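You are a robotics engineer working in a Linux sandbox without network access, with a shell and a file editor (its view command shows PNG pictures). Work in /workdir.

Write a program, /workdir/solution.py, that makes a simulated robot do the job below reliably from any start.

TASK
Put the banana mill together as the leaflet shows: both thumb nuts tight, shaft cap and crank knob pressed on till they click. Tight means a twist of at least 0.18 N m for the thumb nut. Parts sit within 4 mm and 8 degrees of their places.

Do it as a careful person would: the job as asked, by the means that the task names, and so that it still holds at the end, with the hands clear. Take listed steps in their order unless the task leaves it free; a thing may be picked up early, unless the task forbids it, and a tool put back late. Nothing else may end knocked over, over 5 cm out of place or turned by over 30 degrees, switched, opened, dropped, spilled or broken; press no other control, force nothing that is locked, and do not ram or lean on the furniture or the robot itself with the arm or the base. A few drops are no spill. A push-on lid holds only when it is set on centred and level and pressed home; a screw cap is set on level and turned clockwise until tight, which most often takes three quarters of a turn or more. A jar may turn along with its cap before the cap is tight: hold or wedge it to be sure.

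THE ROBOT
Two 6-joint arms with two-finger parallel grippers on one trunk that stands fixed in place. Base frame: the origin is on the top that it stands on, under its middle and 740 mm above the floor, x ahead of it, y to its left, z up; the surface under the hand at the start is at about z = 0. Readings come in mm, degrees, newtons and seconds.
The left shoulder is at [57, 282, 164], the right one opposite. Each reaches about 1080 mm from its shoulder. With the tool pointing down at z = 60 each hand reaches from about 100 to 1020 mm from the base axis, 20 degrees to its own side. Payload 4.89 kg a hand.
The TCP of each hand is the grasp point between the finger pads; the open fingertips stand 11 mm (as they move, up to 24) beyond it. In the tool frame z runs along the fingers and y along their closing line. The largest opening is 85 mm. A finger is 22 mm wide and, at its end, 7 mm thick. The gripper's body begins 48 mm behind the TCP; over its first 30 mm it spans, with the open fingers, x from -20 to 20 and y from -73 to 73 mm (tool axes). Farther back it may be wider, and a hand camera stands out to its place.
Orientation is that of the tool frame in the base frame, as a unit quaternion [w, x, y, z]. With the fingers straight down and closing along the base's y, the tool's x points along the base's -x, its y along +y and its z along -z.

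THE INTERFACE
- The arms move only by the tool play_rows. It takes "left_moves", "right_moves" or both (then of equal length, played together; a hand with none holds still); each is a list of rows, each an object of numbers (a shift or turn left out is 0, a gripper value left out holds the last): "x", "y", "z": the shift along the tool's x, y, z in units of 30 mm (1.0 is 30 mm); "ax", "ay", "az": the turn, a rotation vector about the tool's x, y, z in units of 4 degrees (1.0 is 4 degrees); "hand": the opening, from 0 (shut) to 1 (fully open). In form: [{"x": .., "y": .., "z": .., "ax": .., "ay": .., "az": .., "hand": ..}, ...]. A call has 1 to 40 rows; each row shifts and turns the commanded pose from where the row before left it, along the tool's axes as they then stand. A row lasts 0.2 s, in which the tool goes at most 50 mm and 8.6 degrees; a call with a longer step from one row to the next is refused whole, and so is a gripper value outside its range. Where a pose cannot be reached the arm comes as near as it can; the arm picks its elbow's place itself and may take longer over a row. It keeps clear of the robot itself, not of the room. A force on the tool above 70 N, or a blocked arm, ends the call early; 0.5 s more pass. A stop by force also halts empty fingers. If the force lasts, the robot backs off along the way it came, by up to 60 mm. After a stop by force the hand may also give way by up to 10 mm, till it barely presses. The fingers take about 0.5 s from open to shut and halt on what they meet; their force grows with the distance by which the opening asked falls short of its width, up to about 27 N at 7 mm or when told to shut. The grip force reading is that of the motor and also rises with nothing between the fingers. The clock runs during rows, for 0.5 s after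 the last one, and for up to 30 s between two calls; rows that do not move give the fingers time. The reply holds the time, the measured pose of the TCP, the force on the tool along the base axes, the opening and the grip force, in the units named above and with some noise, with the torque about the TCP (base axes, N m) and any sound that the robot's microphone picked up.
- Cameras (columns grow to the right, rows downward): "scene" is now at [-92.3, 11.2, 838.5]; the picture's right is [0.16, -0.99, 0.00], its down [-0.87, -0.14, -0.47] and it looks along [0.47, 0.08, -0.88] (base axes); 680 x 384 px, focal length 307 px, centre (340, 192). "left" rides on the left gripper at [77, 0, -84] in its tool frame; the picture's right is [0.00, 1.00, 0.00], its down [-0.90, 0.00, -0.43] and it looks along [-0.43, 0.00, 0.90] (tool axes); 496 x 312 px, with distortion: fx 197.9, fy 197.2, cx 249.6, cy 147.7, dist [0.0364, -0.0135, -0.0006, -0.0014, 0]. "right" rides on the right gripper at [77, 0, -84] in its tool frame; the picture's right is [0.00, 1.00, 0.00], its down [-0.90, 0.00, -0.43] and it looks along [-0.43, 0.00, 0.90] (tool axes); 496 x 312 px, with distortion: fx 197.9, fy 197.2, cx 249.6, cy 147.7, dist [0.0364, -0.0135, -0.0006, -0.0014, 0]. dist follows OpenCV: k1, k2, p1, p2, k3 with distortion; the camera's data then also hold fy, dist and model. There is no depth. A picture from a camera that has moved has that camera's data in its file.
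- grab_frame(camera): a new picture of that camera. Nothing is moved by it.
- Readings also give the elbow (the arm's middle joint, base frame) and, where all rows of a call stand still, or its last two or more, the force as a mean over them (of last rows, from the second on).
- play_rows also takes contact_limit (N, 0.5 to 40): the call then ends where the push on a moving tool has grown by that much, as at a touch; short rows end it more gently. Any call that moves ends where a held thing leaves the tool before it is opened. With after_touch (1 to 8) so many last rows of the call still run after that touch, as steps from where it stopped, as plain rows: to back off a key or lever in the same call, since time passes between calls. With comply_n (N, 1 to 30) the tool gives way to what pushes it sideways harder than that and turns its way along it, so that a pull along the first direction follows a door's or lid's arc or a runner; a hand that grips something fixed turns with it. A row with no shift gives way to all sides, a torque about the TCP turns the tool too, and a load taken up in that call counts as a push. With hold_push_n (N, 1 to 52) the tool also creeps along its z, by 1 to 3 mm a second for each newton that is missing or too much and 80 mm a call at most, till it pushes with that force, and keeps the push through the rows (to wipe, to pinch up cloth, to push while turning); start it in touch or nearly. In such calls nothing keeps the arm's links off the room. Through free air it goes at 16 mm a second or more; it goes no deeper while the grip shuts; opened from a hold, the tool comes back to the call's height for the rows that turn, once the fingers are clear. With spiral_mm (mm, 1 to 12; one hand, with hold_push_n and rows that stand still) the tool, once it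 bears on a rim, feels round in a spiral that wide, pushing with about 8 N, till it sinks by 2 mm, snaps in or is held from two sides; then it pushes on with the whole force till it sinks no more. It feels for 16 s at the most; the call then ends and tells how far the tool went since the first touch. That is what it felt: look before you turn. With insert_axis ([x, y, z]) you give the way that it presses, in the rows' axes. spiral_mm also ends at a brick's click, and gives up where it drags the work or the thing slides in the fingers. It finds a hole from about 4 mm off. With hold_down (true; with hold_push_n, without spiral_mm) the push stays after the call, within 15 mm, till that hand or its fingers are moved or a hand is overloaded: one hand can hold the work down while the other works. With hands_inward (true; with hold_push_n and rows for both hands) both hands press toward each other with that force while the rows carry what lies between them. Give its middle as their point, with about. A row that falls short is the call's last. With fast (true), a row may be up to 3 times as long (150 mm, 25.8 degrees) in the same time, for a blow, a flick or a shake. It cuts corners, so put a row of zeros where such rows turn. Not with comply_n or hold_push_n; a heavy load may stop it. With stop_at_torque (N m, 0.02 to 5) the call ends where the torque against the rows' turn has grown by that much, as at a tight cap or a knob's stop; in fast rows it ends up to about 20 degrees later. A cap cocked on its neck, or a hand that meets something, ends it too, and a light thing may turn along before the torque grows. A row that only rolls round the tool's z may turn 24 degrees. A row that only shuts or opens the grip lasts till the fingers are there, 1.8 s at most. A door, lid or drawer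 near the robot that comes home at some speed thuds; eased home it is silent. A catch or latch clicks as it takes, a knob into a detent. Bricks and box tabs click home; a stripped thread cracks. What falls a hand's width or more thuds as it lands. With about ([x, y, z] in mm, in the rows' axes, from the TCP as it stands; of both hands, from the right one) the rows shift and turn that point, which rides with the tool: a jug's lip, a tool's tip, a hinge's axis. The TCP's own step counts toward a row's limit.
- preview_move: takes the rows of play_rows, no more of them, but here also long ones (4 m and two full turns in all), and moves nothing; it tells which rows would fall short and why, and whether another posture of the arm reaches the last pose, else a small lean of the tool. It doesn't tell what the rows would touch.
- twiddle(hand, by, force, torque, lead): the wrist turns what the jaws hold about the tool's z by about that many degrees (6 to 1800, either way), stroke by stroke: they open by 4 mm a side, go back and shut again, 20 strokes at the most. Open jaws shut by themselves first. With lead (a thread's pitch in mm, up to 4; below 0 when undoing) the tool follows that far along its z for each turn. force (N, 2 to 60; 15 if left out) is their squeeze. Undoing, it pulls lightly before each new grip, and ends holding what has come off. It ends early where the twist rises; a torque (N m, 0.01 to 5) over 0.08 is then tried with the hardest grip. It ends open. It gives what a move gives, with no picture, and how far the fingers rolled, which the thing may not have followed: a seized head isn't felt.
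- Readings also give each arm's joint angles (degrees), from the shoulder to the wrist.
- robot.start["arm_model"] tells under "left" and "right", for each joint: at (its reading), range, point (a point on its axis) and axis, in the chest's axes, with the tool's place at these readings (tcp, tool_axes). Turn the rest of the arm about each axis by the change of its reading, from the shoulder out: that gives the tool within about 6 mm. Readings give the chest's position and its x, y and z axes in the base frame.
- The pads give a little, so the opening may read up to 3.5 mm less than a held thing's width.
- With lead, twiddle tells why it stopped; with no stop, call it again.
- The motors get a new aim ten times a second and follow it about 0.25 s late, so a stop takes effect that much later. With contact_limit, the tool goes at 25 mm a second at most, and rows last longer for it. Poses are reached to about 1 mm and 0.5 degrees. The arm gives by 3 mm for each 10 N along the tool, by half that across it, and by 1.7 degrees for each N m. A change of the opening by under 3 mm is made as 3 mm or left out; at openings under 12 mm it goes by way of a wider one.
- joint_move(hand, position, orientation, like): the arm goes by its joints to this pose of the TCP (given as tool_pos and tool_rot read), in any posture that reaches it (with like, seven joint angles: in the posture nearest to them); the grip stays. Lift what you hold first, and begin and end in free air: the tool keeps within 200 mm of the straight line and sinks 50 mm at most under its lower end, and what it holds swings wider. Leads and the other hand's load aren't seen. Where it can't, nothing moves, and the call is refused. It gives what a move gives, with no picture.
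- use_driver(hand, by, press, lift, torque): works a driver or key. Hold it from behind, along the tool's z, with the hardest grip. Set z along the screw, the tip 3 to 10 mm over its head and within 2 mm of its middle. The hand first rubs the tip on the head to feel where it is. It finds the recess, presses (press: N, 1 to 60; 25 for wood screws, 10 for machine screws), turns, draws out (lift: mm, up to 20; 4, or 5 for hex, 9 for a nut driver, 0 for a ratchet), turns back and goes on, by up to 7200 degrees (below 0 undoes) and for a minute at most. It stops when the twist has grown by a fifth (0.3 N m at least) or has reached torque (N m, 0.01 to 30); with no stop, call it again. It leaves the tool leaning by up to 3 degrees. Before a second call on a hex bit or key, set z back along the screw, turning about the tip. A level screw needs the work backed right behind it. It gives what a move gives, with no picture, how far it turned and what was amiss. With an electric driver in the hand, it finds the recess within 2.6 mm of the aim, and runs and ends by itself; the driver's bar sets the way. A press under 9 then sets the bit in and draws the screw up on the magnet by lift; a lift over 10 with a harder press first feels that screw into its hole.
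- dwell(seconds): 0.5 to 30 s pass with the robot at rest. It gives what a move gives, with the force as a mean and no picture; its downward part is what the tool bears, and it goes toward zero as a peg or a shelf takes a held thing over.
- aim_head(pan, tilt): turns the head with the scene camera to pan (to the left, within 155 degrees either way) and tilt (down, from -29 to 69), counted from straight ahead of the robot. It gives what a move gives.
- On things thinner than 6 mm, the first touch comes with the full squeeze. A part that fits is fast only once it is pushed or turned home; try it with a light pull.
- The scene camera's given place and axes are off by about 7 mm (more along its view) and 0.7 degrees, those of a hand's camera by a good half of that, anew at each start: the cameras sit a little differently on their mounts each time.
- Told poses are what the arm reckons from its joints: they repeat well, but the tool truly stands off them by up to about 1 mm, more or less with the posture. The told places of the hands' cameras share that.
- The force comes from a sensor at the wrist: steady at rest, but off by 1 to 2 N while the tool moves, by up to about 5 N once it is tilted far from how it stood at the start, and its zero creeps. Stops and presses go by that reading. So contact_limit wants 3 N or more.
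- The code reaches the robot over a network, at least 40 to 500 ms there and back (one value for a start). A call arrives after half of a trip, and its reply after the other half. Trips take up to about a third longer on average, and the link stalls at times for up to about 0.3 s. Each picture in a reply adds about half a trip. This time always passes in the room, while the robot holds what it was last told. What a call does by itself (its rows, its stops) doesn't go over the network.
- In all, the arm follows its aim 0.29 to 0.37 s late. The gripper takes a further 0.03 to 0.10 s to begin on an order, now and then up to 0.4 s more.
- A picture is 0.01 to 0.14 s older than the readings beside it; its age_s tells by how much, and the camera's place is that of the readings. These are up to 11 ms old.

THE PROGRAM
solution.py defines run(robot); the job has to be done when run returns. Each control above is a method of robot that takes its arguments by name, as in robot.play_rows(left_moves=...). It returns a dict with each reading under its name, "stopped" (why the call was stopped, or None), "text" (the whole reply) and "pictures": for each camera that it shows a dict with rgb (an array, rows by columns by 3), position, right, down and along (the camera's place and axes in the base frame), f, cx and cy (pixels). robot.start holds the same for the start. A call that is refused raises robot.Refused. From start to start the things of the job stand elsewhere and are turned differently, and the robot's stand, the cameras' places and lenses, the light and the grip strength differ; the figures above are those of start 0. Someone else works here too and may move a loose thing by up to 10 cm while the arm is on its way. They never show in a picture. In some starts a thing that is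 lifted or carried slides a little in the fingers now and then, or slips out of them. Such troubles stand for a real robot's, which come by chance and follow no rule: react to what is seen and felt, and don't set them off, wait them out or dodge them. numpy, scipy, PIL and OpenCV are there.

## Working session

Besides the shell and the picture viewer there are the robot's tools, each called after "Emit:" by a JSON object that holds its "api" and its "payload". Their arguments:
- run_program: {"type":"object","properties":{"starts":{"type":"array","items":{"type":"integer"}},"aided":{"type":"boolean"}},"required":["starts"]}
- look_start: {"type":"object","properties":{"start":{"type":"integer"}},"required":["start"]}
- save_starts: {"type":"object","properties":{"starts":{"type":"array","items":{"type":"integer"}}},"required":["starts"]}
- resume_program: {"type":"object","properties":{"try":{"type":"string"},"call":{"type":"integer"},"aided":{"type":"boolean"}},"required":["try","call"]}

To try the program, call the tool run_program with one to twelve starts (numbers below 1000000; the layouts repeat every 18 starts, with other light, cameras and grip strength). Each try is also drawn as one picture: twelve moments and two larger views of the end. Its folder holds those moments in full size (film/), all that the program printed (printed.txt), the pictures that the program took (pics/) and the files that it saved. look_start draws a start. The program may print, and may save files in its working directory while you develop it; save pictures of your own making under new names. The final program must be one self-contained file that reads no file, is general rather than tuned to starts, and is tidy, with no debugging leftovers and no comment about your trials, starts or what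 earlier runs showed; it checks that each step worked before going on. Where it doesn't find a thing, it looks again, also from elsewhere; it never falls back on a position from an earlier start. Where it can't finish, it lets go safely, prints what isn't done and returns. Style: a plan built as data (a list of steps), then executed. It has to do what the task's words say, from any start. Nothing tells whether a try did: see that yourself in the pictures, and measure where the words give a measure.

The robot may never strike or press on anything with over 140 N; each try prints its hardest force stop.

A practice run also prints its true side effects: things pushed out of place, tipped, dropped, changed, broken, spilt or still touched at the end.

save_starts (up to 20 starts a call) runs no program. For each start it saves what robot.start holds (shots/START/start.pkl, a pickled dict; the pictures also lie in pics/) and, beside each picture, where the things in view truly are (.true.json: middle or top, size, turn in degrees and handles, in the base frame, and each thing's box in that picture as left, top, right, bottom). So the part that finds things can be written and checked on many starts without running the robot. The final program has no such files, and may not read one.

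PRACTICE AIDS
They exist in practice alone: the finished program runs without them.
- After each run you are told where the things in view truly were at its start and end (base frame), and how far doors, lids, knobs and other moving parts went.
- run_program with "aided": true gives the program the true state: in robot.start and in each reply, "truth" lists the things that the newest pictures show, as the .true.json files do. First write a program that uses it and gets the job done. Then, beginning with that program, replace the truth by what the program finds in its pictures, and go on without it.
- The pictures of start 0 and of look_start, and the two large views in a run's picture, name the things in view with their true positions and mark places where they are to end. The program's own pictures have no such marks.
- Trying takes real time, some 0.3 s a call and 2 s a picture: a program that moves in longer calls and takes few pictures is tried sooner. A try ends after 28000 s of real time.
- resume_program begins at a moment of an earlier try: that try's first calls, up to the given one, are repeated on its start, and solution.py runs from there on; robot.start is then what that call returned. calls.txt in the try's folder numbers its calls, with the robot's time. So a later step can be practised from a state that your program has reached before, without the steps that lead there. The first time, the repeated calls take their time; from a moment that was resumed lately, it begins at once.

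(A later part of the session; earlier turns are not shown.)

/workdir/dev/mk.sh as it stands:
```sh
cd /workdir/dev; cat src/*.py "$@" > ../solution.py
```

```bash
cd /workdir/dev; cat src/40_vision.py src/75_grasps.py
```

```text
# ---------------------------------------------------------------------------
# Pictures, and fitting shapes to them.
# ---------------------------------------------------------------------------

class Screen:
    """A solid at its place, which hides what lies behind it."""

    def __init__(self, shape, T):
        self.triangles = apply(T, shape.triangles)
        corners = self.triangles.reshape(-1, 3)
        middle = (corners.min(0) + corners.max(0)) / 2
        self.bead = np.array([(*middle, np.linalg.norm(corners - middle, axis=1).max())])


def behind_beads(eye, points, beads):
    """Which points have one of the spheres in their line of sight."""
    rays, centres = points - eye, beads[:, :3] - eye
    length = np.linalg.norm(rays, axis=1, keepdims=True)
    along = rays @ centres.T / length
    nearest = np.clip(along, 0, length)
    return ((centres ** 2).sum(1) - 2 * nearest * along + nearest ** 2 < beads[:, 3] ** 2).any(1)


def in_sight(eye, points, screens, beads):
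    """Which points have neither a screen nor a sphere before them."""
    clear = ~behind_beads(eye, points, beads)
    for screen in screens:
        near = clear & behind_beads(eye, points, screen.bead)
        if near.any():
            clear[near] = ~hidden(eye, points[near], screen.triangles)
    return clear


def told_pose(picture):
    u, _, vt = np.linalg.svd(np.column_stack([picture['right'], picture['down'], picture['along']]))
    return pose(u @ vt, picture['position'])


def ramp(value, low, high):
    return np.clip((value - low) / (high - low), 0, 1)


def paint_maps(image):
    """For each paint, how well each pixel's colour agrees with it, from 0 to 1."""
    hue, saturation, value = cv2.split(cv2.cvtColor(image / 255, cv2.COLOR_RGB2HSV))
    hue, light = wrap(hue - 120) + 120, value / np.percentile(value, 60)

    def hues(*corners):
        return ramp(hue, *corners[:2]) * ramp(hue, *corners[:1:-1]) * ramp(light, 0.15, 0.3)

    green = hues(70, 88, 145, 160) * ramp(saturation, 0.1, 0.17)
    return {
        'green': green,
        'red': hues(-20, -8, 17, 26) * ramp(saturation, 0.27, 0.45),
        'yellow': hues(24, 30, 54, 64) * ramp(saturation, 0.4, 0.7),
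        'wood': hues(18, 25, 35, 42) * ramp(saturation, 0.25, 0.4) * ramp(saturation, 0.85, 0.65),
        'brass': hues(30, 37, 72, 88) * ramp(saturation, 0.28, 0.42),
        'cream': hues(20, 30, 62, 80) * ramp(saturation, 0.45, 0.33) * ramp(light, 0.8, 1.1),
        'black': ramp(light, 0.68, 0.42) * ramp(saturation, 0.6, 0.4),
        'steel': (1 - green) * ramp(saturation, 0.35, 0.2),
    }


class View:
    """A picture, the pose of its camera and the parts of the robot that stand in its way."""

    def __init__(self, picture, camera, screens, beads):
        self.camera, self.screens, self.beads = camera, screens, beads
        self.focal = np.array([picture['f'], picture.get('fy', picture['f'])])
        self.centre = np.array([picture['cx'], picture['cy']]) - 0.5
        self.distortion = np.array(picture.get('dist', np.zeros(5)), float)
        self.image = cv2.GaussianBlur(picture['rgb'].astype(np.float32), (0, 0), 0.5)
        self.size = np.array(self.image.shape[1::-1])
        gx, gy = (cv2.Sobel(self.image, -1, i, 1 - i) / 8 for i in (1, 0))
        xx, yy, xy = (gx * gx).sum(2), (gy * gy).sum(2), (gx * gy).sum(2)
        grain = 5 + 3 * np.sqrt(np.median(xx + yy))
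        self.contours = np.dstack([xx - yy, 2 * xy]) / (xx + yy + grain ** 2)[..., None]
        self.rough_contours = 1.3 * cv2.GaussianBlur(self.contours, (0, 0), 1.5)
        self.paints = paint_maps(self.image)

    @property
    def eye(self):
        return self.camera[:3, 3]

    def project(self, points):
        q = apply(inverse(self.camera), points)
        depth = np.maximum(q[..., 2], 1)
        x, y = q[..., 0] / depth, q[..., 1] / depth
        r2 = np.minimum(x * x + y * y, 3)
        k1, k2, p1, p2, k3 = self.distortion
        k = 1 + r2 * (k1 + r2 * (k2 + r2 * k3))
        return np.stack([x * k + 2 * p1 * x * y + p2 * (r2 + 2 * x * x),
                         y * k + 2 * p2 * x * y + p1 * (r2 + 2 * y * y)], -1) * self.focal + self.centre

    def shows(self, points, screens=()):
        """Which points are in the picture, with nothing of the robot or of the screens before them."""
        pixels = self.project(points)
        shown = ((pixels > 3) & (pixels < self.size - 4)).all(1)
        shown[shown] = in_sight(self.eye, points[shown], (*self.screens, *screens), self.beads)
        return shown


def lookup(image, pixels):
    columns, rows = (np.clip(np.rint(pixels[..., i]).astype(int), 0, image.shape[1 - i] - 1) for i in (0, 1))
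    return image[rows, columns]


def interpolate(image, pixels):
    pixels = pixels.astype(np.float32)
    return cv2.remap(image, pixels[..., 0], pixels[..., 1], cv2.INTER_CUBIC, borderMode=cv2.BORDER_REPLICATE)


def doubled(normals):
    """Directions at twice their angle, so that opposite ones become equal."""
    return np.column_stack([normals[:, 0] ** 2 - normals[:, 1] ** 2, 2 * normals[:, 0] * normals[:, 1]])


def visible_edges(shape, T, view, screens=(), most=500):
    """The shape's edge points that a view shows.

    With each come its outward normal in the picture, whether it is on the outline and its length in pixels.
    """
    eye = apply(inverse(T), view.eye)
    points, directions, first, second = shape.edges.transpose(1, 0, 2)
    front = [np.einsum('ij,ij->i', eye - points, normals) > 0 for normals in (first, second)]
    index = np.flatnonzero((front[0] != front[1]) | (shape.sharp & front[0] & front[1]))
    stride = 1 + len(index) // most
    index = index[::stride]
    lifted = points[index] + 0.5 * unit(first[index] + second[index]) + 0.5 * unit(eye - points[index])
    shown = view.shows(apply(T, lifted), screens)
    shown[shown] = ~hidden(eye, lifted[shown], shape.triangles)
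    index = index[shown]
    points, directions, outline = points[index], unit(directions[index]), (front[0] != front[1])[index]
    outward = unit(np.cross(directions, points - eye))
    outward *= np.where(np.einsum('ij,ij->i', outward, first[index] + second[index]) < 0, -1, 1)[:, None]
    outline[outline] = ~hidden(eye, eye + 3 * (points + outward - eye)[outline], shape.triangles)
    pixels, ahead, beside = (view.project(apply(T, points + step)) for step in (0, directions, outward))
    normals = unit((ahead - pixels)[:, ::-1] * (1, -1))
    normals *= np.where(np.einsum('ij,ij->i', normals, beside - pixels) < 0, -1, 1)[:, None]
    return points, normals, outline, np.linalg.norm(ahead - pixels, axis=1) * shape.spacing * stride


def edge_candidates(view, pixels, normals, reach):
    """Where along each normal the colour changes fastest, and how clearly."""
    steps = np.arange(-reach - 1, reach + 1.1, 0.5)
    line = pixels[:, None] + steps[:, None] * normals[:, None]
    profile = interpolate(view.image, line)
    change = np.linalg.norm(profile[:, 2:] - profile[:, :-2], axis=2)
    before, here, after = change[:, :-2], change[:, 1:-1], change[:, 2:]
    offsets = steps[2:-2] + 0.25 * np.clip((before - after) / np.minimum(before - 2 * here + after, -1e-6), -1, 1)
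    facing = np.einsum('ijk,ik->ij', interpolate(view.contours, line[:, 2:-2]), doubled(normals))
    return offsets, ((here >= before) & (here > after)) * ramp(facing, 0.1, 0.9) * np.sqrt(here / 50)


def align(sightings, spreads, reaches, start=0.0):
    """Adjust numbers, each 0 give or take its spread, till the shapes' edges lie on those of the pictures.

    sightings(numbers) lists (view, shape, pose, screens). Outlines may all look a little too wide or too narrow.
    """
    spreads = np.append(spreads, 0.3)
    x = np.append(np.zeros(len(spreads) - 1) + start, 0)
    for reach in reaches:
        varied = [sightings(x[:-1] + 0.01 * change) for change in np.eye(len(x) - 1)]
        found = []
        for i, (view, shape, T, screens) in enumerate(sightings(x[:-1])):
            points, normals, outline, lengths = visible_edges(shape, T, view, screens)
            if len(points):
                pixels = view.project(apply(T, points))
                slopes = [np.einsum('ij,ij->i', view.project(apply(other[i][2], points)) - pixels, normals) / 0.01
                          for other in varied]
                weights = np.minimum(lengths, 4) / 10 * np.where(outline, 1, 0.5)
                candidates = edge_candidates(view, pixels + x[-1] * normals * outline[:, None], normals, reach)
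                found.append((np.column_stack(slopes + [outline]), weights, *candidates))
        if not found:
            break
        slopes, weights, offsets, strengths = map(np.concatenate, zip(*found))
        step = np.zeros(len(x))
        for blur in np.geomspace(reach * 0.6, max(0.6, reach * 0.2), 8):
            belief = strengths * np.exp(-0.5 * ((offsets - (slopes @ step)[:, None]) / blur) ** 2)
            total = belief.sum(1) + 1e-9
            weighted = slopes.T * weights * total / (total + 0.15) / max(0.5, blur * 0.6) ** 2
            step = np.linalg.solve(weighted @ slopes + np.diag(spreads ** -2),
                                   weighted @ ((belief * offsets).sum(1) / total) - x / spreads ** 2)
        x = x + step
    return x[:-1]


def nudge(numbers, frame):
    """The motion that shifts along and turns round a frame's axes by six numbers."""
    return frame @ shift(*numbers[:3]) @ spin(numbers[3:6]) @ inverse(frame)


def fit(shape, T, views, spreads, screens=(), frame=None, reaches=(5, 3, 2)):
    """The pose near T that suits the views best; the spreads are along and round the frame's or the base axes."""
    frame = shift(*apply(T, shape.middle)) if frame is None else frame
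    x = align(lambda x: [(view, shape, nudge(x, frame) @ T, screens) for view in views], spreads, reaches)
    return nudge(x, frame) @ T


def likeness(kind, T, views, screens=(), offsets=np.zeros((1, 3)), rough=False):
    """How well the views bear out a thing at the pose T plus each offset, from about 0 to 1."""
    shape, total, weight = kind.shape, np.zeros(len(offsets)), 0.1
    for view in views:
        points, normals, outline, lengths = visible_edges(shape, T, view, screens, 120 if rough else 400)
        if len(points) < 8:
            continue
        middle = apply(T, shape.middle)
        slide = (view.project(middle + offsets) - view.project(middle))[:, None]
        pixels = view.project(apply(T, points)) + slide
        weights = lengths * np.where(outline, 1, 0.5)
        contours = lookup(view.rough_contours if rough else view.contours, pixels)
        support = np.einsum('ijk,jk->ij', contours, doubled(normals)) - np.where(outline, 0, 0.2)
        score = support @ weights / max(lengths[outline].sum() + 5, weights.sum() / 2)
        if kind.paint != 'steel':
            facing = np.einsum('ij,ij->i', unit(apply(inverse(T), view.eye) - shape.skin), shape.skin_normals)
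            index = np.flatnonzero((facing > 0.3) & (shape.skin_paints == kind.paint))
            skin = apply(T, shape.skin[index[::1 + len(index) // 80]])
            skin = skin[view.shows(skin, screens)]
            paint = view.paints[kind.paint]
            inside = lookup(paint, view.project(skin) + slide).sum(1) / (len(skin) + 1)
            outside = lookup(paint, (pixels + 2.5 * normals)[:, outline]).sum(1) / (outline.sum() + 1)
            score = (score + inside - 0.7 * outside) / 2
        share = weights.sum() / (shape.radius * 4)
        total, weight = total + share * score, weight + share
    return total / weight


def edge_support(sightings):
    """How well the pictures bear out the edges of the listed (view, shape, pose, screens), from about 0 to 1."""
    support, length = 0, 50
    for view, shape, T, screens in sightings:
        points, normals, outline, lengths = visible_edges(shape, T, view, screens)
        weights = lengths * np.where(outline, 1, 0.5)
        support += (lookup(view.contours, view.project(apply(T, points))) * doubled(normals)).sum(1) @ weights
        length += weights.sum()
    return support / length


def best_views(views, spot, radius, screens, count=5):
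    """The views that show most of the room round a spot."""
    points = spot + np.column_stack([circle(radius * 0.7, 12), np.full(12, 5)])
    worth = np.array([view.shows(points, screens).mean() ** 2 * view.focal[0] / np.linalg.norm(view.eye - spot)
                      for view in views])
    return [views[i] for i in np.argsort(-worth)[:count] if worth[i] > 0.02]


# ---------------------------------------------------------------------------
# Choosing how to hold a thing, so that it can be both picked up and put down.
# ---------------------------------------------------------------------------

LEAST_MARGIN = 8.0    # by which the fingers open wider than what they take


@dataclass
class Move:
    hand: Hand
    pinch: Pinch
    grip: np.ndarray     # the thing's pose in the tool frame
    start: np.ndarray    # its poses before and after, each chosen among those that look the same
    goal: np.ndarray
    cost: float


@functools.lru_cache(None)
def grips(kind):
    """The ways to hold a kind of thing, as (cost, pinch, the thing's pose in the tool frame)."""
    found = []
    flips, shorts, asides = (0, 180) if kind.period else (0,), (0, 1.5, 3, 6), (0, 4, -4, 8, -8)
    for pinch, flip, tilt, short, aside in itertools.product(kind.pinches, flips, range(-180, 180, 15), shorts, asides):
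        bite = pinch.bite - short
        tool = turn(Z, flip) @ turn(Y, tilt) @ DOWN @ shift(aside, 0, bite - fingertip(pinch.width))
        grip = inverse(pinch.frame @ tool)
        points = apply(grip, kind.shape.cloud)
        shut, ajar = hand_boxes(pinch.width + 1), hand_boxes(pinch.width + LEAST_MARGIN)
        if bite >= 3 and box_gap(points, shut[PADS]) > 0 and box_gap(points, np.delete(shut, PADS, 0)) > 3:
            tight = max(0, 2.5 - box_gap(points, ajar[PADS]))
            found.append((2.5 * short + 0.7 * abs(aside) + 3 * (not pinch.fits) + 8 * tight, pinch, grip))
    return sorted(found, key=lambda option: option[0])


def least_gap(room, T, away, width):
    """How clear the hand stays on a straight way out from T."""
    boxes, least = hand_boxes(width), np.inf
    for distance in range(0, 181, 20):
        here = room.box_gap(moved(T, distance * away), boxes)
        least = min(least, here)
        if not 0 < here < 25:
            break
    return least


def opening(room, T, width):
    """The widest handy opening for taking or leaving something of this width at T."""
    tightest = min(4, least_gap(room, T, -T[:3, 2], width + LEAST_MARGIN))
    return next(width + margin for margin in (18, 13, LEAST_MARGIN)
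                if least_gap(room, T, -T[:3, 2], width + margin) >= tightest)


def stance(hand, tools, width, room, bound=np.inf):
    """The cost and the index of the best of these tool poses for taking or leaving something of this width."""
    obstacles, options = hand.obstacles(other_rests=True), []
    for i, T in enumerate(tools):
        tilt = angle_between(T[:3, 2], -Z)
        joints = hand.arm.solve(T) if tilt < 62 else None
        if joints is not None:
            yaw, roll = abs(joints[4] - 90), abs(joints[5])
            strain = 0.01 * roll + 0.2 * max(0, roll - 130) + 0.2 * max(0, yaw - 35)
            options.append((0.3 * tilt + strain + 0.03 * max(0, 100 - T[1, 3] * hand.arm.side), i))

    def further(i):
        T = tools[i]
        space = least_gap(room, T, Z, width)
        if space > 0.8:
            space = min(space, least_gap(room, T, -T[:3, 2], width + LEAST_MARGIN))
        ways = (T, T @ shift(z=-90), moved(T, 110 * Z))
        if space <= 0.8 or any(hand.slack(U, room, obstacles) < 0 for U in ways):
            return np.inf
        return 1.5 * max(0, 5 - space) + hand.dislike(T)

    return cheapest(options, further, bound)


def plan_move(hands, thing, goals, room, fitting):
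    """The best way to bring a thing to one of the goals, or None."""
    starts = [thing.pose @ S for S in thing.kind.symmetries()]
    best, bound = None, np.inf
    for cost, pinch, grip in grips(thing.kind):
        if cost >= bound - 2:
            break
        for hand in hands if pinch.fits or not fitting else ():
            taking, i = stance(hand, np.array(starts) @ inverse(grip), pinch.width, room, bound - cost)
            if i is not None:
                leaving, j = stance(hand, np.array(goals) @ inverse(grip), pinch.width, room, bound - cost - taking)
                if j is not None:
                    bound = cost + taking + leaving
                    best = Move(hand, pinch, grip, starts[i], goals[j], bound)
    return best


def lying_poses(kind, spot):
    """For each way in which a kind of thing can be left, the most upright first, its poses on a spot."""
    ways = [[down] for down in sorted(kind.rests, key=lambda down: unit(down)[2])]
    if kind.tipping:
        ways.insert(1, [apply(turn(axis, kind.tipping), -Z) for axis in (X, -X, Y, -Y)])
    for downs in ways:
        attitudes = [spin(swing(down, -Z)) @ shift(*-kind.shape.middle) for down in downs]
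        resting = [moved(T, -apply(T, kind.shape.corners)[:, 2].min() * Z) for T in attitudes]
        yield [shift(*spot) @ turn(Z, yaw) @ T for T in resting for yaw in range(0, 360, 15)]
```

```bash
cd /workdir/dev; cat src/50_world.py src/60_arm.py
```

```text
# ---------------------------------------------------------------------------
# What is known of the table, and how things are found on it.
# ---------------------------------------------------------------------------

CELL = 2.5
GROUND = np.stack(np.meshgrid(np.arange(40, 700, CELL), np.arange(-640, 760, CELL), 0, indexing='ij'), -1)[:, :, 0]
BOARD, FITTINGS, LEAFLET = board_shape(), board_fittings_shape(), leaflet_shape()
SURE, LIKELY, UNLIKE = 0.6, 0.4, 0.25    # likenesses
MILL_SEEN, PART_SEEN = 0.27, 0.17        # edge supports
NO_LEAN, ANY_LEAN = (6, 6, 0.5, 0.5, 0.5, 15), (6, 6, 4, 8, 8, 15)    # spreads for fitting a loose thing


@dataclass(eq=False)
class Thing:
    kind: Kind
    pose: np.ndarray = None    # None while it is not known where the thing is
    seat: np.ndarray = None    # its proper pose in the mill's frame, once it has been put there
    lost: bool = False         # it has left its last known pose

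    @property
    def shape(self):
        return self.kind.shape

    @property
    def middle(self):
        return apply(self.pose, self.shape.middle)

    def nearest(self, T, other):
        """Of the poses that look the same as T, the one that is turned most like the other."""
        return min((T @ S for S in self.kind.symmetries()), key=lambda U: gap(U, other)[1])


class Room:
    """The obstacles, as points, with the height of the floor and the distance to the walls at any place."""

    def __init__(self, points, floor, walls):
        self.points, self.floor, self.walls = points, floor, walls
        self.tree = cKDTree(points)

    def box_gap(self, T, boxes):
        """How clear boxes in the frame T stay of everything, up to 25 mm."""
        corners = apply(T, box_corners(boxes))
        space = np.minimum(corners[:, 2] - self.floor(corners), self.walls(corners)).min()
        if space < 0:
            return space
        near = ((self.points > corners.min(0) - 25) & (self.points < corners.max(0) + 25)).all(1)
        return min(25, space, box_gap(apply(inverse(T), self.points[near]), boxes))

    def bead_gap(self, beads):
        distance = np.minimum(self.tree.query(beads[:, :3], distance_upper_bound=100)[0], self.walls(beads[:, :3]))
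        return (np.minimum(distance, beads[:, 2] - BOARD_TOP) - beads[:, 3]).min()


def likeliest(fits):
    """The best of some (score, pose) pairs."""
    return max(fits, key=lambda found: found[0])


def levelled(T, height=BOARD_TOP):
    """The pose that stands upright at this height, at the place and with the heading of T."""
    return shift(T[0, 3], T[1, 3], height) @ turn(Z, heading(T[:3, 0]))


def find_board(view):
    """The pose of the green board in a view of the whole table, or None."""
    green = lookup(view.paints['green'], view.project(GROUND + BOARD_TOP * Z))
    labels, count = ndimage.label(cv2.GaussianBlur(green, (0, 0), 2) > 0.5)
    areas = np.bincount(labels.ravel())
    patch = GROUND[(labels > 0) & (areas[labels] > 1500), :2].astype(np.float32)
    if not len(patch):
        return None
    middle, sides, angle = cv2.minAreaRect(patch)
    if abs(np.sort(sides)[::-1] - 2 * BOARD_HALF).max() > 45:
        return None
    board = shift(*middle) @ turn(Z, wrap(angle + 90 * (sides[0] < sides[1]) + 90, 180) - 90)
    return fit(BOARD, board, [view], (15, 15, 5, 0.1, 0.1, 2))


def refine_board(board, views):
    """The pose near the given one at which the board suits the views best."""
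    fits = [fit(BOARD, board @ shift(x, y), views, (15, 15, 0.01, 0.01, 0.01, 2), reaches=(9, 5, 2))
            for x, y in itertools.product(range(-30, 31, 15), repeat=2)]
    return max(fits, key=lambda T: edge_support((view, BOARD, T, ()) for view in views))


class World:
    """The board and the things. The board's y points away from the robot."""

    def __init__(self, board, feet):
        self.board = board
        self.open_ground = ((np.linalg.norm(GROUND[:, :, None, :2] - feet, axis=3).min(2) > 115)
                            & (self.past_edge(GROUND)[..., 0] < 170) & (self.walls(GROUND) > 60))
        self.blanks = []    # (kind, place) where a closer look did not bear a thing out
        self.things = [Thing(kind) for kind in KINDS.values() for _ in range(kind.count)]
        self.base = self.things[0]

    def known(self, without=()):
        return [thing for thing in self.things if thing.pose is not None and not thing.lost and thing not in without]

    def miss(self, thing):
        """Note that a thing is not where it was thought to be."""
        thing.lost = True
        self.blanks.append((thing.kind, thing.middle))

    def mill(self):
        return [thing for thing in self.known() if thing is self.base or thing.seat is not None]

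    def move_mill(self, T):
        motion = T @ inverse(self.base.pose)
        for thing in self.mill():
            thing.pose = motion @ thing.pose

    def past_edge(self, points):
        """How far the points lie outside the board's edges, along its x and y."""
        return abs(apply(inverse(self.board), points)[..., :2]) - BOARD_HALF

    def floor(self, points, margin=0.0):
        return BOARD_TOP * (self.past_edge(points).max(-1) < margin)

    def walls(self, points):
        x, y, _ = np.moveaxis(apply(inverse(self.board), points), -1, 0)
        return np.min([WALL_X - x, WALL_Y - y, np.maximum(x - RACK_X, RACK_Y - y)], 0)

    def plate(self, shape, points):
        """How much higher than on the board a loose shape lies at these points because of the mill's plate."""
        if shape is self.base.shape:
            return 0
        return PLATE_TOP * (abs(apply(inverse(self.base.pose), points)[..., :2]) < PLATE_HALF - 2).all(-1)

    def room(self, *without):
        rim = BOARD.edges[:, 0]
        points = [apply(self.board, np.concatenate([FITTINGS.cloud, LEAFLET.skin, LEAFLET.edges[:, 0], rim]))]
        points += [apply(thing.pose, thing.shape.cloud) for thing in self.known(without)]
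        return Room(np.concatenate(points), self.floor, self.walls)

    def screens(self, *without):
        return ([Screen(BOARD, moved(self.board, -2 * Z)), Screen(LEAFLET, self.board)]
                + [Screen(thing.shape, thing.pose) for thing in self.known(without)])

    def attitudes(self, kind, spot):
        """The ways in which a thing can lie with its middle over a spot, and whether it then leans on the board."""
        radius, leans = kind.shape.radius, [0]
        past = self.past_edge(spot)
        outward = self.board[:3, past.argmax()]
        outward = outward * np.sign(outward @ (spot - self.board[:3, 3]))
        if -18 < past.max() < radius + 5:
            leans += [11, 20, 30, 42]
        for down in kind.rests:
            period = kind.period if abs(unit(down)[2]) > 0.999 else 360
            for yaw, lean in itertools.product(np.arange(0, period or 1, min(20, 300 / radius)), leans):
                attitude = turn(np.cross(Z, outward), lean) @ turn(Z, yaw) @ spin(swing(down, -Z))
                yield shift(*spot) @ attitude @ shift(*-kind.shape.middle), lean > 0

    def rest(self, shape, T, offsets, leaning):
        """The offsets, with the heights at which the shape then rests; if it leans, those that it can lean at."""
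        points = apply(T, shape.cloud[::1 + len(shape.cloud) // 250]) + offsets[:, None]
        on_board = apply(inverse(self.board), points)
        on_rests = (abs(abs(on_board[..., 0]) - REST_X) < 4) & (abs(on_board[..., 1] - REST_Y) < 20)
        rises = (self.floor(points, -1) + REST_HEIGHT * on_rests + self.plate(shape, points) - points[..., 2]).max(1)
        offsets = offsets + np.outer(rises, Z)
        if leaning:
            lowest = points[0, :, 2].min() + rises
            return offsets[(lowest < 5) & (self.past_edge(points).max(2).min(1) < 1)]
        return offsets

    def unsunk(self, shape, T):
        """The pose T, raised if it reaches below the surface that it lies on."""
        corners = apply(T, shape.corners)
        return moved(T, max(0, self.floor(corners).min() - corners[:, 2].min()) * Z)

    def spots(self, kind, views):
        """The places where the views show the kind's paint best, apart from known things."""
        ground = GROUND + (self.floor(GROUND) + 8)[..., None] * Z
        coarse, size = ground[2::5, 2::5], ground.shape[1::-1]
        total, weight = 0, 0
        for view in views:
            free = np.ones(view.image.shape[:2], np.float32)
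            for thing in self.known():
                hull = cv2.convexHull(view.project(apply(thing.pose, thing.shape.corners)).astype(np.int32))
                cv2.fillConvexPoly(free, hull, 0)
            shown = view.shows(coarse.reshape(-1, 3), [Screen(LEAFLET, self.board)]).reshape(coarse.shape[:2])
            pixels = view.project(ground)
            share = cv2.resize(shown.astype(np.float32), size) ** 3 * lookup(cv2.erode(free, np.ones((7, 7))), pixels)
            share *= (300 / np.linalg.norm(ground - view.eye, axis=2)) ** 2
            total, weight = total + share * lookup(view.paints[kind.paint], pixels), weight + share
        if kind.paint in ('steel', 'cream'):
            total = total * (self.floor(ground, -6) > 0)
        blur = kind.shape.radius * 0.3 / CELL
        paint = self.open_ground * total / (weight + 0.15)
        heat = cv2.GaussianBlur(paint, (0, 0), blur) - cv2.GaussianBlur(paint, (0, 0), 3 * blur)
        peaks = np.argwhere((heat == ndimage.maximum_filter(heat, 2 * int(2 * blur) + 3)) & (heat > 0.05))
        return [ground[i, j] for i, j in peaks[np.argsort(-heat[tuple(peaks.T)])]]

    def search(self, thing, spot, reach, views):
        """The likeness and the pose of a loose thing's best fit within reach of a spot."""
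        kind, shape = thing.kind, thing.shape
        screens = self.screens(*(self.mill() if thing is self.base else [thing]))
        views = best_views(views, spot, shape.radius, screens)
        steps = np.arange(-12, 13) * max(2.5, reach / 12)
        grid = np.array([(x, y, 0) for x in steps for y in steps if np.hypot(x, y) <= reach])
        guesses = []
        for T, leaning in self.attitudes(kind, spot):
            offsets = self.rest(shape, T, grid, leaning)
            if len(offsets):
                level = np.median(offsets[:, 2]) * Z
                scores = likeness(kind, moved(T, level), views[:3], screens, offsets - level, rough=True)
                guesses.append((scores.max(), leaning, moved(T, offsets[scores.argmax()])))
        guesses.sort(key=lambda guess: -guess[0])
        fits = [(0.0, None)]
        for _, leaning, T in guesses[:6] + [guess for guess in guesses[6:] if not guess[1]][:2]:
            T = fit(shape, T, views, ANY_LEAN if leaning else NO_LEAN, screens)
            fits.append((likeness(kind, T, views, screens)[0] - 0.03 * leaning, T))
        for score, T in sorted(fits, key=lambda found: -found[0])[:3]:
            if score > LIKELY and kind.paint != 'steel':
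                T = fit(shape, fit(shape, T, views, ANY_LEAN, screens), views, ANY_LEAN, screens)
                fits.append((likeness(kind, T, views, screens)[0] - 0.15, T))
        return likeliest(fits)

    def find(self, thing, views):
        """The likeness and the pose of a loose thing's best fit anywhere in the views."""
        best = (0.0, None)
        for spot in self.spots(thing.kind, views)[:12]:
            score, T = self.search(thing, spot, 8 + 0.45 * thing.shape.radius, views)
            doubts = sum(kind is thing.kind and np.linalg.norm(place - spot) < 30 for kind, place in self.blanks)
            best = likeliest([best, (score - 0.12 * doubts, T)])
            if best[0] > SURE:
                break
        return best

    def find_parts(self, views):
        """Look for all parts; the sure matches come first, so that no doubtful one takes their place."""
        for least, things in ((SURE, self.things), (LIKELY, self.things[::-1])):
            for thing in things:
                if thing.pose is None:
                    score, T = self.find(thing, views)
                    thing.pose = T if score > least else None

    def search_over_seat(self, thing, highest, views):
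        """The edge support and the pose of the best fit of a thing on its seat or caught somewhere over it."""
        shape, screens = thing.shape, self.screens(thing)

        def support(T):
            return edge_support((view, shape, T, screens) for view in views)

        guesses = [moved(self.base.pose @ thing.seat, rise * Z) for rise in np.arange(0, highest + 1, 3)]
        T = max((fit(shape, T, views, (0.6, 0.6, 0.15, 0.2, 0.2, 2), screens, reaches=(3, 2)) for T in guesses),
                key=support)
        T = fit(shape, T, views, (0.7, 0.7, 2, 0.4, 0.4, 3), screens, reaches=(3, 2))
        return support(T), T

    def search_in_fingers(self, thing, frame, view):
        """The best fit of a held thing that may have slid along the frame's z and swung round its y."""
        screens = self.screens(thing)
        guesses = [nudge((0, 0, slide, 0, tilt, 0), frame) @ thing.pose
                   for slide, tilt in itertools.product((0, 3, 6, 9), (-8, 0, 8))]
        guesses.sort(key=lambda T: -likeness(thing.kind, T, [view], screens, rough=True)[0])
        return max((fit(thing.shape, T, [view], (0.3, 0.4, 2, 0.4, 2.5, 1), screens, frame) for T in guesses[:3]),
                   key=lambda T: likeness(thing.kind, T, [view], screens)[0])

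    def sight_mill(self, views):
        """Fit the mill as a whole to the views. Returns the edge support and the small motion that it takes."""
        parts = [(thing, self.screens(thing)) for thing in self.mill()]
        frame = moved(self.base.pose, 60 * Z)

        def sightings(x):
            return [(view, thing.shape, nudge(x, frame) @ thing.pose, screens)
                    for view in views for thing, screens in parts]

        x = align(sightings, (4, 4, 0.7, 0.25, 0.25, 2), (7, 4, 2))
        return edge_support(sightings(x)), nudge(x, frame)

    def sight_play(self, thing, views, turns=(0,), spread=1):
        """Renew the pose of a seated thing that has a little play, and may have turned by one of these angles."""
        proper, screens = self.base.pose @ thing.seat, self.screens(thing)
        origin, angle = proper[:3, 3], heading(thing.pose[:3, 0]) - heading(proper[:3, 0])

        def attempt(more):
            T = fit(thing.shape, turned(proper, (angle + more) * Z, origin), views,
                    (0.5, 0.5, 0.01, 0.01, 0.01, spread), screens, shift(*origin), (4, 2))
            return edge_support((view, thing.shape, T, screens) for view in views) - 0.02 * bool(more), T

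        thing.pose = likeliest(map(attempt, turns))[1]

    def free_spots(self, near):
        """Places on the board with room all round them, the nearest first."""
        spots = GROUND[::8, ::8].reshape(-1, 3) + BOARD_TOP * Z
        spots = spots[(self.past_edge(spots).max(1) < -45) & (apply(inverse(self.board), spots)[:, 1] < 60)]
        points = np.concatenate([apply(self.board, FITTINGS.cloud)]
                                + [apply(thing.pose, thing.shape.cloud) for thing in self.known()])
        space = cKDTree(points[:, :2]).query(spots[:, :2])[0]
        from_mill = np.linalg.norm((spots - self.base.pose[:3, 3])[:, :2], axis=1)
        cost = np.linalg.norm(spots - near, axis=1) - 8 * np.minimum(space, 90) - 4 * np.minimum(from_mill, 220)
        return spots[np.argsort(cost)]


# ---------------------------------------------------------------------------
# An arm's kinematics and the room that it takes.
# ---------------------------------------------------------------------------

def bead_chain(a, b, radius):
    """Spheres (x, y, z, radius) that fill a rod from a to b."""
    share = np.linspace(0, 1, 2 + int(np.linalg.norm(b - a) / radius))[:, None]
    return np.column_stack([a + share * (b - a), np.full(len(share), radius)])


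def bead_gap(first, second):
    distance = np.linalg.norm(first[:, None, :3] - second[None, :, :3], axis=2)
    return (distance - first[:, None, 3] - second[None, :, 3]).min()


def box_gap(points, boxes):
    """The least distance from the points to the boxes; below 0 where a point is inside one."""
    if not len(points):
        return np.inf
    out = np.maximum(boxes[:, 0] - points[:, None], points[:, None] - boxes[:, 1])
    return (np.linalg.norm(np.maximum(out, 0), axis=2) + np.minimum(out.max(2), 0)).min()


def box_corners(boxes):
    return boxes[:, list(itertools.product((0, 1), repeat=3)), (0, 1, 2)].reshape(-1, 3)


HAND_BEADS = np.array([(0, 0, -130, 42), (0, 0, -85, 44), (80, 0, -98, 28), (0, 48, -65, 32), (0, -48, -65, 32),
                       (0, 30, -10, 28), (0, -30, -10, 28)], float)
HEAD_POLE = np.concatenate([bead_chain(np.array([0, 0, 0.0]), np.array([0, 0, 760.0]), 35),
                            [(0, 0, 0, 65), (-50, 0, 830, 90)]])


class Arm:
    """A six-joint arm with its elbow up and its wrist ahead of its forearm."""

    def __init__(self, name, start):
        model = start['arm_model'][name]
        points = np.array(model['point']) + start['chest position']
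        pitch, roll = unit(model['axis'][1]), unit(model['axis'][5])
        self.side = 1 if name == 'left' else -1
        self.foot = points[0]
        self.upper, self.fore = (np.linalg.norm(np.cross(points[j] - points[i], pitch)) for i, j in ((1, 3), (3, 4)))
        self.offset = abs((points[5] - points[0]) @ pitch)
        self.wrist = abs((points[6] - points[5]) @ roll)
        self.tool = np.linalg.norm(np.cross(np.array(model['tcp']) + start['chest position'] - points[5], roll))
        self.limits = np.delete(np.array(model['range']), 2, 0) + (4, -4)
        self.limits[4, 0] = 22
        self.limits[4, 1] = 158

    def _plane(self, pan):
        c, s = np.cos(pan), np.sin(pan)
        return np.array([c, -self.side * s, 0]), np.array([-s, -self.side * c, 0])

    def _chain(self, joints):
        pan, lift, elbow, pitch, yaw, roll = np.radians(joints)
        out, inward = self._plane(pan)
        bend = self.foot + self.upper * (np.cos(lift) * Z + np.sin(lift) * out)
        end = bend + self.fore * (np.cos(lift + elbow) * Z + np.sin(lift + elbow) * out)
        lean = lift + elbow - pitch
        link = np.cos(lean) * out - np.sin(lean) * Z
        z = -np.sin(yaw) * (np.cos(lean) * Z + np.sin(lean) * out) + np.cos(yaw) * inward
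        x = -np.cos(roll) * link + self.side * np.sin(roll) * np.cross(z, link)
        centre = end + self.offset * inward + self.wrist * link
        return pose(np.column_stack([x, np.cross(z, x), z]), centre + self.tool * z), inward, bend, end, centre, link

    def forward(self, joints):
        return self._chain(joints)[0]

    def solve(self, T):
        """The joint angles for a tool pose, or None."""
        z = T[:3, 2]
        centre = T[:3, 3] - self.tool * z - self.foot
        reach = np.hypot(*centre[:2])
        if reach < self.offset + 40:
            return None
        pan = np.arctan2(-self.side * centre[1], centre[0]) - np.arcsin(self.offset / reach)
        out, inward = self._plane(pan)
        lean = np.arctan2(-z @ out, -z[2])
        link = np.cos(lean) * out - np.sin(lean) * Z
        end = centre - self.wrist * link
        span = np.hypot(end @ out, end[2])
        cosine = (span ** 2 - self.upper ** 2 - self.fore ** 2) / (2 * self.upper * self.fore)
        if abs(cosine) > 0.97:
            return None
        elbow = np.arccos(cosine)
        lift = np.arctan2(end @ out, end[2]) - np.arctan2(self.fore * np.sin(elbow), self.upper + self.fore * cosine)
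        roll = np.arctan2(self.side * T[:3, 0] @ np.cross(z, link), -T[:3, 0] @ link)
        joints = np.degrees([pan, lift, elbow, lift + elbow - lean, np.arccos(z @ inward), roll])
        return joints if ((joints > self.limits[:, 0]) & (joints < self.limits[:, 1])).all() else None

    def beads(self, joints):
        """Spheres round the shoulder and upper arm, the forearm, the wrist and the hand."""
        T, inward, bend, end, centre, link = self._chain(joints)
        shoulder = [bead_chain(self.foot * (1, 1, 0), self.foot + 15 * Z, 68),
                    bead_chain(self.foot + 60 * inward, self.foot + 155 * inward, 66),
                    bead_chain(self.foot + 138 * inward, bend + 138 * inward, 52)]
        fore = [bead_chain(bend + 155 * inward, bend, 64), bead_chain(bend + 7 * inward, end + 7 * inward, 42)]
        wrist = [bead_chain(end - 15 * inward, end + self.offset * inward, 45),
                 bead_chain(centre - (self.wrist + 20) * link, centre, 45),
                 bead_chain(centre - 20 * T[:3, 2], centre + 80 * T[:3, 2], 43)]
        hand = np.column_stack([apply(T, HAND_BEADS[:, :3]), HAND_BEADS[:, 3]])
        return np.concatenate(shoulder), np.concatenate(fore), np.concatenate(wrist), hand

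    def self_gap(self, joints, others):
        """How clear the arm stays of itself and of the given spheres."""
        shoulder, fore, wrist, hand = self.beads(joints)
        return min(bead_gap(np.concatenate([wrist, hand]), shoulder), bead_gap(hand, fore),
                   bead_gap(np.concatenate([shoulder[3:], fore, wrist, hand]), others))
```

```bash
cd /workdir/dev; cat src/70_motion.py; cat p2.py
```

```text
# ---------------------------------------------------------------------------
# Moving a hand, and looking with it.
# ---------------------------------------------------------------------------

class Trouble(Exception):
    """A step did not go as it should."""


class Hand:
    """One hand: its arm, its camera and what it holds."""

    ROW_SHIFT, ROW_TURN = 30.0, 7.0
    TRAVEL_GAP, TRAVEL_HEIGHT, SELF_GAP, ARM_GAP = 18.0, 100.0, 36.0, 14.0
    SIGHT = unit((-0.28, 0, 1))    # a line of sight that passes the fingers, in the tool frame

    def __init__(self, cell, name):
        self.cell, self.name = cell, name
        self.arm = Arm(name, cell.robot.start)
        self.aim = self.pose       # where the rows so far have sent the tool
        self.mount = inverse(self.pose) @ told_pose(cell.robot.start['pictures'][name])
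        self.rest = shift(400, 30 + self.arm.side * 440, 380) @ DOWN
        self.failures = []         # tool poses that were tried in vain
        self.load, self.grip, self.pinch = None, None, None    # the held thing, its pose in the tool frame, the hold

    def reading(self, key):
        return self.cell.readings[f'{self.name}_{key}']

    @property
    def pose(self):
        return pose(Rotation.from_quat(np.roll(self.reading('tool_rot'), -1)).as_matrix(), self.reading('tool_pos'))

    @property
    def width(self):
        return float(np.clip(self.reading('width'), 0, FULL_WIDTH))

    @property
    def joints(self):
        return np.delete(np.array(self.reading('joint angles'), float), 2)

    @property
    def other(self):
        return self.cell.hands['right' if self.name == 'left' else 'left']

    # Playing rows.

    def play(self, poses, width=None, **options):
        """Go through the poses, one a row. Returns why the robot stopped, or None."""
        for first in range(0, len(poses), 40):
            rows, aim = [], self.aim
            for T in poses[first:first + 40]:
                step, aim = inverse(aim) @ T, T
                numbers = map(float, [*step[:3, 3] / 30, *spin_of(step) / 4])
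                rows.append(dict(zip(('x', 'y', 'z', 'ax', 'ay', 'az'), numbers)))
            if width is not None:
                rows[0]['hand'] = float(np.clip(width / FULL_WIDTH, 0, 1))
            stopped = self.cell.call('play_rows', **{f'{self.name}_moves': rows}, **options)['stopped']
            self.aim = self.pose if stopped or 'hold_push_n' in options else aim
            self.check_load(stopped)
            if stopped:
                return stopped
        return None

    def check_load(self, stopped):
        if self.load is None:
            return
        thing = self.load
        thing.pose = self.pose @ self.grip
        if self.width < 1.5 or 'left the tool' in (stopped or ''):
            self.load, thing.lost = None, True
            raise Trouble(f'the {thing.kind.name} slipped out of the fingers')

    @property
    def pace(self):
        return 1.0 if self.load is None else 0.65

    def straight(self, start, goal, step=np.inf):
        distance, angle = gap(start, goal)
        rows = max(distance / step, distance / self.ROW_SHIFT / self.pace, angle / self.ROW_TURN / self.pace)
        count = max(1, int(np.ceil(rows)))
        return [between(start, goal, (i + 1) / count) for i in range(count)]

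    def line(self, goal, step=20.0, width=None):
        stopped = self.play(self.straight(self.aim, goal, step) + [goal], width)
        if stopped:
            raise Trouble(f'the {self.name} hand was stopped: {stopped}')

    def feel_toward(self, goal, limit, step=3.0):
        """Go straight toward the goal till the push on the tool has grown by the limit."""
        return self.play(self.straight(self.aim, goal, step), contact_limit=limit)

    def push_down(self, force, poses=None, **options):
        down = [float(v) for v in -self.aim[2, :3]]
        self.play(poses or [self.aim] * 5, hold_push_n=force, insert_axis=down, **options)

    def settle(self, goal):
        """Nudge the tool till it reads the goal pose."""
        for _ in range(3):
            distance, angle = gap(self.pose, goal)
            if distance < 0.75 and angle < 0.45:
                return
            self.aim = self.pose
            self.line(goal)

    def set_width(self, width):
        self.play([self.aim] * 3, width)

    # Finding a free way.

    def boxes(self, width=None):
        """The hand's boxes at its opening and at the given one, and a box round what it holds."""
        boxes = [hand_boxes(self.width)] + [hand_boxes(width) for _ in range(width is not None)]
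        if self.load is not None:
            corners = apply(self.grip, self.load.shape.corners)
            boxes.append([(corners.min(0), corners.max(0))])
        return np.concatenate(boxes)

    def obstacles(self, other_rests=False):
        other = self.other
        joints = other.arm.solve(other.rest) if other_rests else other.joints
        return np.concatenate([HEAD_POLE, *other.arm.beads(joints)])

    def slack(self, T, room, obstacles):
        """By how much the arm at a pose stays clearer of the robot and of the room than it has to."""
        joints = self.arm.solve(T)
        if joints is None:
            return -np.inf
        return min(self.arm.self_gap(joints, obstacles) - self.SELF_GAP,
                   room.bead_gap(np.concatenate(self.arm.beads(joints)[1:3])) - self.ARM_GAP)

    def dislike(self, T):
        """The cost of trying a pose like those that have failed."""
        return 25 * sum(distance < 15 and angle < 20 for distance, angle in (gap(T, U) for U in self.failures))

    def sweep(self, start, end):
        """Poses for the rows of a move from one set of joint angles to another."""
        fine = [self.arm.forward(start + share * (end - start)) for share in np.linspace(0, 1, 9)]
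        steps = np.array([gap(a, b) for a, b in zip(fine, fine[1:])]) / (self.ROW_SHIFT, self.ROW_TURN)
        count = int(np.ceil(8 * steps.max() / self.pace + 1e-6))
        return [self.arm.forward(start + (i + 1) / count * (end - start)) for i in range(count)]

    def routes(self, start, goal):
        """The poses of ways from start to goal: the direct one first, then ever higher ones."""
        for height, back in [(0, 0), *itertools.product((130, 150, 180, 230, 300, 380, 460), (0, 50, 120))]:
            ends = [T @ shift(z=-back) for T in (start, goal)]
            tops = [moved(T, Z * max(0, height - T[2, 3])) for T in ends]
            joints = [self.arm.solve(T) for T in tops]
            if joints[0] is not None and joints[1] is not None:
                legs = [self.straight(a, b) if gap(a, b)[0] > 0.5 else []
                        for a, b in ((start, ends[0]), (ends[0], tops[0]), (tops[1], ends[1]), (ends[1], goal))]
                yield legs[0] + legs[1] + self.sweep(*joints) + legs[2] + legs[3]

    def route(self, goal, room, width=None):
        """The poses of a free way to the goal, or None. Near its ends it may be as tight as they are."""
        obstacles, boxes = self.obstacles(), self.boxes(width)
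        least = np.clip(self.slack(self.aim, room, obstacles) - 2, -30, 0)

        def margins(T):
            lowest = apply(T, box_corners(boxes))[:, 2].min()
            return np.array([room.box_gap(T, boxes) - self.TRAVEL_GAP, lowest - self.TRAVEL_HEIGHT])

        ends = [(T, margins(T) - 1) for T in (self.aim, goal)]

        def is_free(T):
            allowed = [margin + 0.15 * np.linalg.norm(T[:3, 3] - end[:3, 3]) for end, margin in ends]
            return (margins(T) > np.minimum(0, np.minimum(*allowed))).all()

        for tighter in (0, 8):
            for poses in self.routes(self.aim, goal):
                halves = [between(a, b, 0.5) for a, b in zip([self.aim] + poses, poses)]
                if all(map(is_free, poses + halves)) and all(self.slack(T, room, obstacles) > least - tighter
                                                             for T in poses):
                    return poses
        return None

    def travel(self, goal, width=None):
        poses = self.route(goal, self.cell.room(self.load), width)
        if poses is None:
            raise Trouble(f'the {self.name} hand has no free way')
        stopped = self.play(poses + [goal], width)
        distance, angle = gap(self.pose, goal)
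        if stopped or distance > 6 or angle > 3:
            self.aim = self.pose
            self.failures.append(goal)
            raise Trouble(f'the {self.name} hand did not arrive ({stopped or "out of reach"})')

    def clear_of(self, T, away, least=0, width=None):
        """The nearest pose on a straight way from T at which the hand has room to travel."""
        room, boxes = self.cell.room(self.load), self.boxes(width)
        poses = (moved(T, distance * away) for distance in range(int(least), 200, 10))
        return next((U for U in poses if room.box_gap(U, boxes) > self.TRAVEL_GAP), moved(T, 200 * away))

    def approach(self, goal, away, width=None):
        """Travel to the goal, with the last stretch straight in from the given direction."""
        self.travel(self.clear_of(goal, away, 0, width), width)
        if gap(self.aim, goal)[0] > 1:
            self.line(goal)

    def carry(self, goal):
        """Bring the held thing to the goal from above, low over the table for as much of the way as is free."""
        room, boxes = self.cell.room(self.load), self.boxes()
        back = (self.aim[:3, 3] - goal[:3, 3]) * (1, 1, 0)
        low = moved(goal, (self.TRAVEL_HEIGHT + 2 - apply(goal, box_corners(boxes))[:, 2].min()) * Z)
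        for distance in range(80, int(np.linalg.norm(back)) - 30, 20):
            beside = moved(low, distance * unit(back))
            if room.box_gap(beside, boxes) > self.TRAVEL_GAP and self.slack(beside, room, self.obstacles()) > 0:
                if self.route(beside, room) is not None:
                    self.travel(beside)
                break
        self.approach(goal, Z)

    def withdraw(self, away, least=50):
        self.line(self.clear_of(self.aim, away, least))
        if gap(self.pose, self.aim)[0] > 2:
            self.aim = self.pose

    def park(self):
        if gap(self.pose, self.rest)[0] > 10:
            self.travel(self.rest, FULL_WIDTH)

    # Looking.

    def look(self):
        picture = self.cell.call('grab_frame', camera=self.name)['pictures'][self.name]
        return View(picture, self.pose @ self.mount, *self.cell.robot_outline(self))

    def outlook(self, spot, radius, distance, slant, earlier, screens):
        """A free tool pose that shows the room round a spot well, from another side than the earlier views."""
        room, obstacles, boxes = self.cell.room(), self.obstacles(), hand_boxes(FULL_WIDTH)
        points = spot + np.column_stack([circle(radius * 0.7, 12), np.full(12, 3)])
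        other = [Screen(boxes_shape(self.other.boxes()), self.other.pose)]
        options = []
        for farther, yaw, tilt in itertools.product((0, 40, 90, 150), range(0, 360, 30), range(-45, 31, 15)):
            T = turn(Z, yaw) @ turn(Y, -tilt) @ DOWN
            sight = T[:3, :3] @ self.SIGHT
            T = moved(T, spot - (distance + farther) * sight - T[:3, :3] @ self.mount[:3, 3])
            joints = self.arm.solve(T)
            if joints is not None:
                alike = sum(max(0, 65 - angle_between(sight, spot - view.eye))
                            + 0.3 * max(0, 70 - gap(view.camera, T @ self.mount)[1]) for view in earlier)
                options.append((0.6 * abs(angle_between(sight, -Z) - slant) + 0.25 * farther + alike
                                + 0.08 * abs(joints - self.joints).max(), T))

        def further(T):
            if room.box_gap(T, boxes) < self.TRAVEL_GAP or self.slack(T, room, obstacles) < 8:
                return np.inf
            beads = np.concatenate(self.arm.beads(self.arm.solve(T))[:2])
            shown = in_sight(apply(T, self.mount[:3, 3]), points, screens + other, beads).mean()
            return 120 * (1 - shown) + self.dislike(T)

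        while options:
            T = cheapest(options, further)[1]
            if T is None or self.route(T, room, FULL_WIDTH) is not None:
                return T
            options = [option for option in options if option[1] is not T]
        return None

    def look_at(self, spot, radius, distance, slants, screens=(), earlier=()):
        """Views of a spot, one for each slant from the vertical, as far as the hand can take them."""
        views = []
        for slant in slants:
            T = self.outlook(spot, radius, distance, slant, [*earlier, *views], list(screens))
            if T is not None:
                self.travel(T, FULL_WIDTH)
                views.append(self.look())
        return views

    def calibrate(self, views, base):
        """Find how the camera truly sits from its views of the base and of the fingers. Returns the base's pose."""
        tools = [view.camera @ inverse(self.mount) for view in views]
        fingers = copy.copy(views[-1])
        fingers.screens, strips = (), strips_shape(self.width)

        def mount(x):
            return nudge(x[6:], shift(*self.mount[:3, 3])) @ self.mount

        def of_base(x):
            T = nudge(x, shift(*base.pose[:3, 3])) @ base.pose
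            return [(view, base.shape, view.camera @ inverse(tool @ mount(x)) @ T, ())
                    for view, tool in zip(views, tools)]

        def of_both(x):
            return of_base(x) + [(fingers, strips, fingers.camera @ inverse(mount(x)), ())] * 2

        spreads = (10, 10, 0.7, 0.2, 0.2, 5, 5, 5, 7, 1, 1, 1)
        x = align(of_both, spreads, (4, 2, 2), align(of_base, spreads, (9, 6, 4, 2)))
        self.mount = mount(x)
        for view, tool in zip(views, tools):
            view.camera = tool @ self.mount
        return levelled(nudge(x, shift(*base.pose[:3, 3])) @ base.pose)
exec(open('/workdir/dev/p1.py').read().split("if __name__=='__main__':\n    F,c")[0])
exec(open('/workdir/dev/trace.py').read().split("_out=")[0])
def settle(t):
    down=t.pose[:3,:3].T@-Z
    if 5<angle_between(down,-Z)<35:
        T=turned(t.pose,swing(t.pose[:3,2],Z),t.middle); t.pose=moved(T,(16-apply(T,t.shape.corners)[:,2].min())*Z)
def chain(c,st,t):
    out=[]
    for _ in range(4):
        m=c.plan(t,c.seats(st),True)
        if m: return out+[_short(m)[0]+_short(m).split('/',1)[1]],m
        m=c.plan_lay_down(t)
        if m is None: break
        out.append('LAY '+_short(m)[0]+_short(m).split('/',1)[1]+'/t%.0f'%angle_between(m.goal[:3,2],Z)); t.pose=m.goal; settle(t)
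    return out+['FAIL'],None
if __name__=='__main__':
  for n in map(int,sys.argv[1:]):
    F,c,W=setup(n); line=[]
    for t in named_caps(W) if 0 else [t for t in W.things if t.kind.name=='cap' and t.pose[2,2]<0]: t.pose=shift(*t.middle[:2],t.middle[2]-8)
    for st in PLAN:
        t=c.choose(st); o,m=chain(c,st,t)
        if len(o)>1 or m is None or m.cost>25: line.append(st.kind+': '+' '.join(o))
        t.seat=inverse(W.base.pose)@m.goal if m else shift(*st.seat); t.pose=W.base.pose@t.seat
    print(n,' | '.join(line),flush=True)
```

```bash
cd /workdir/dev; bash mk.sh; python -c "import ast;ast.parse(open('/workdir/solution.py').read())"; wc /workdir/solution.py; grep -n "truth\|open(\|pickle" /workdir/solution.py; cp /workdir/solution.py /tmp/solution_clean_020.py
```

```text
 1992 11477 94175 /workdir/solution.py
```

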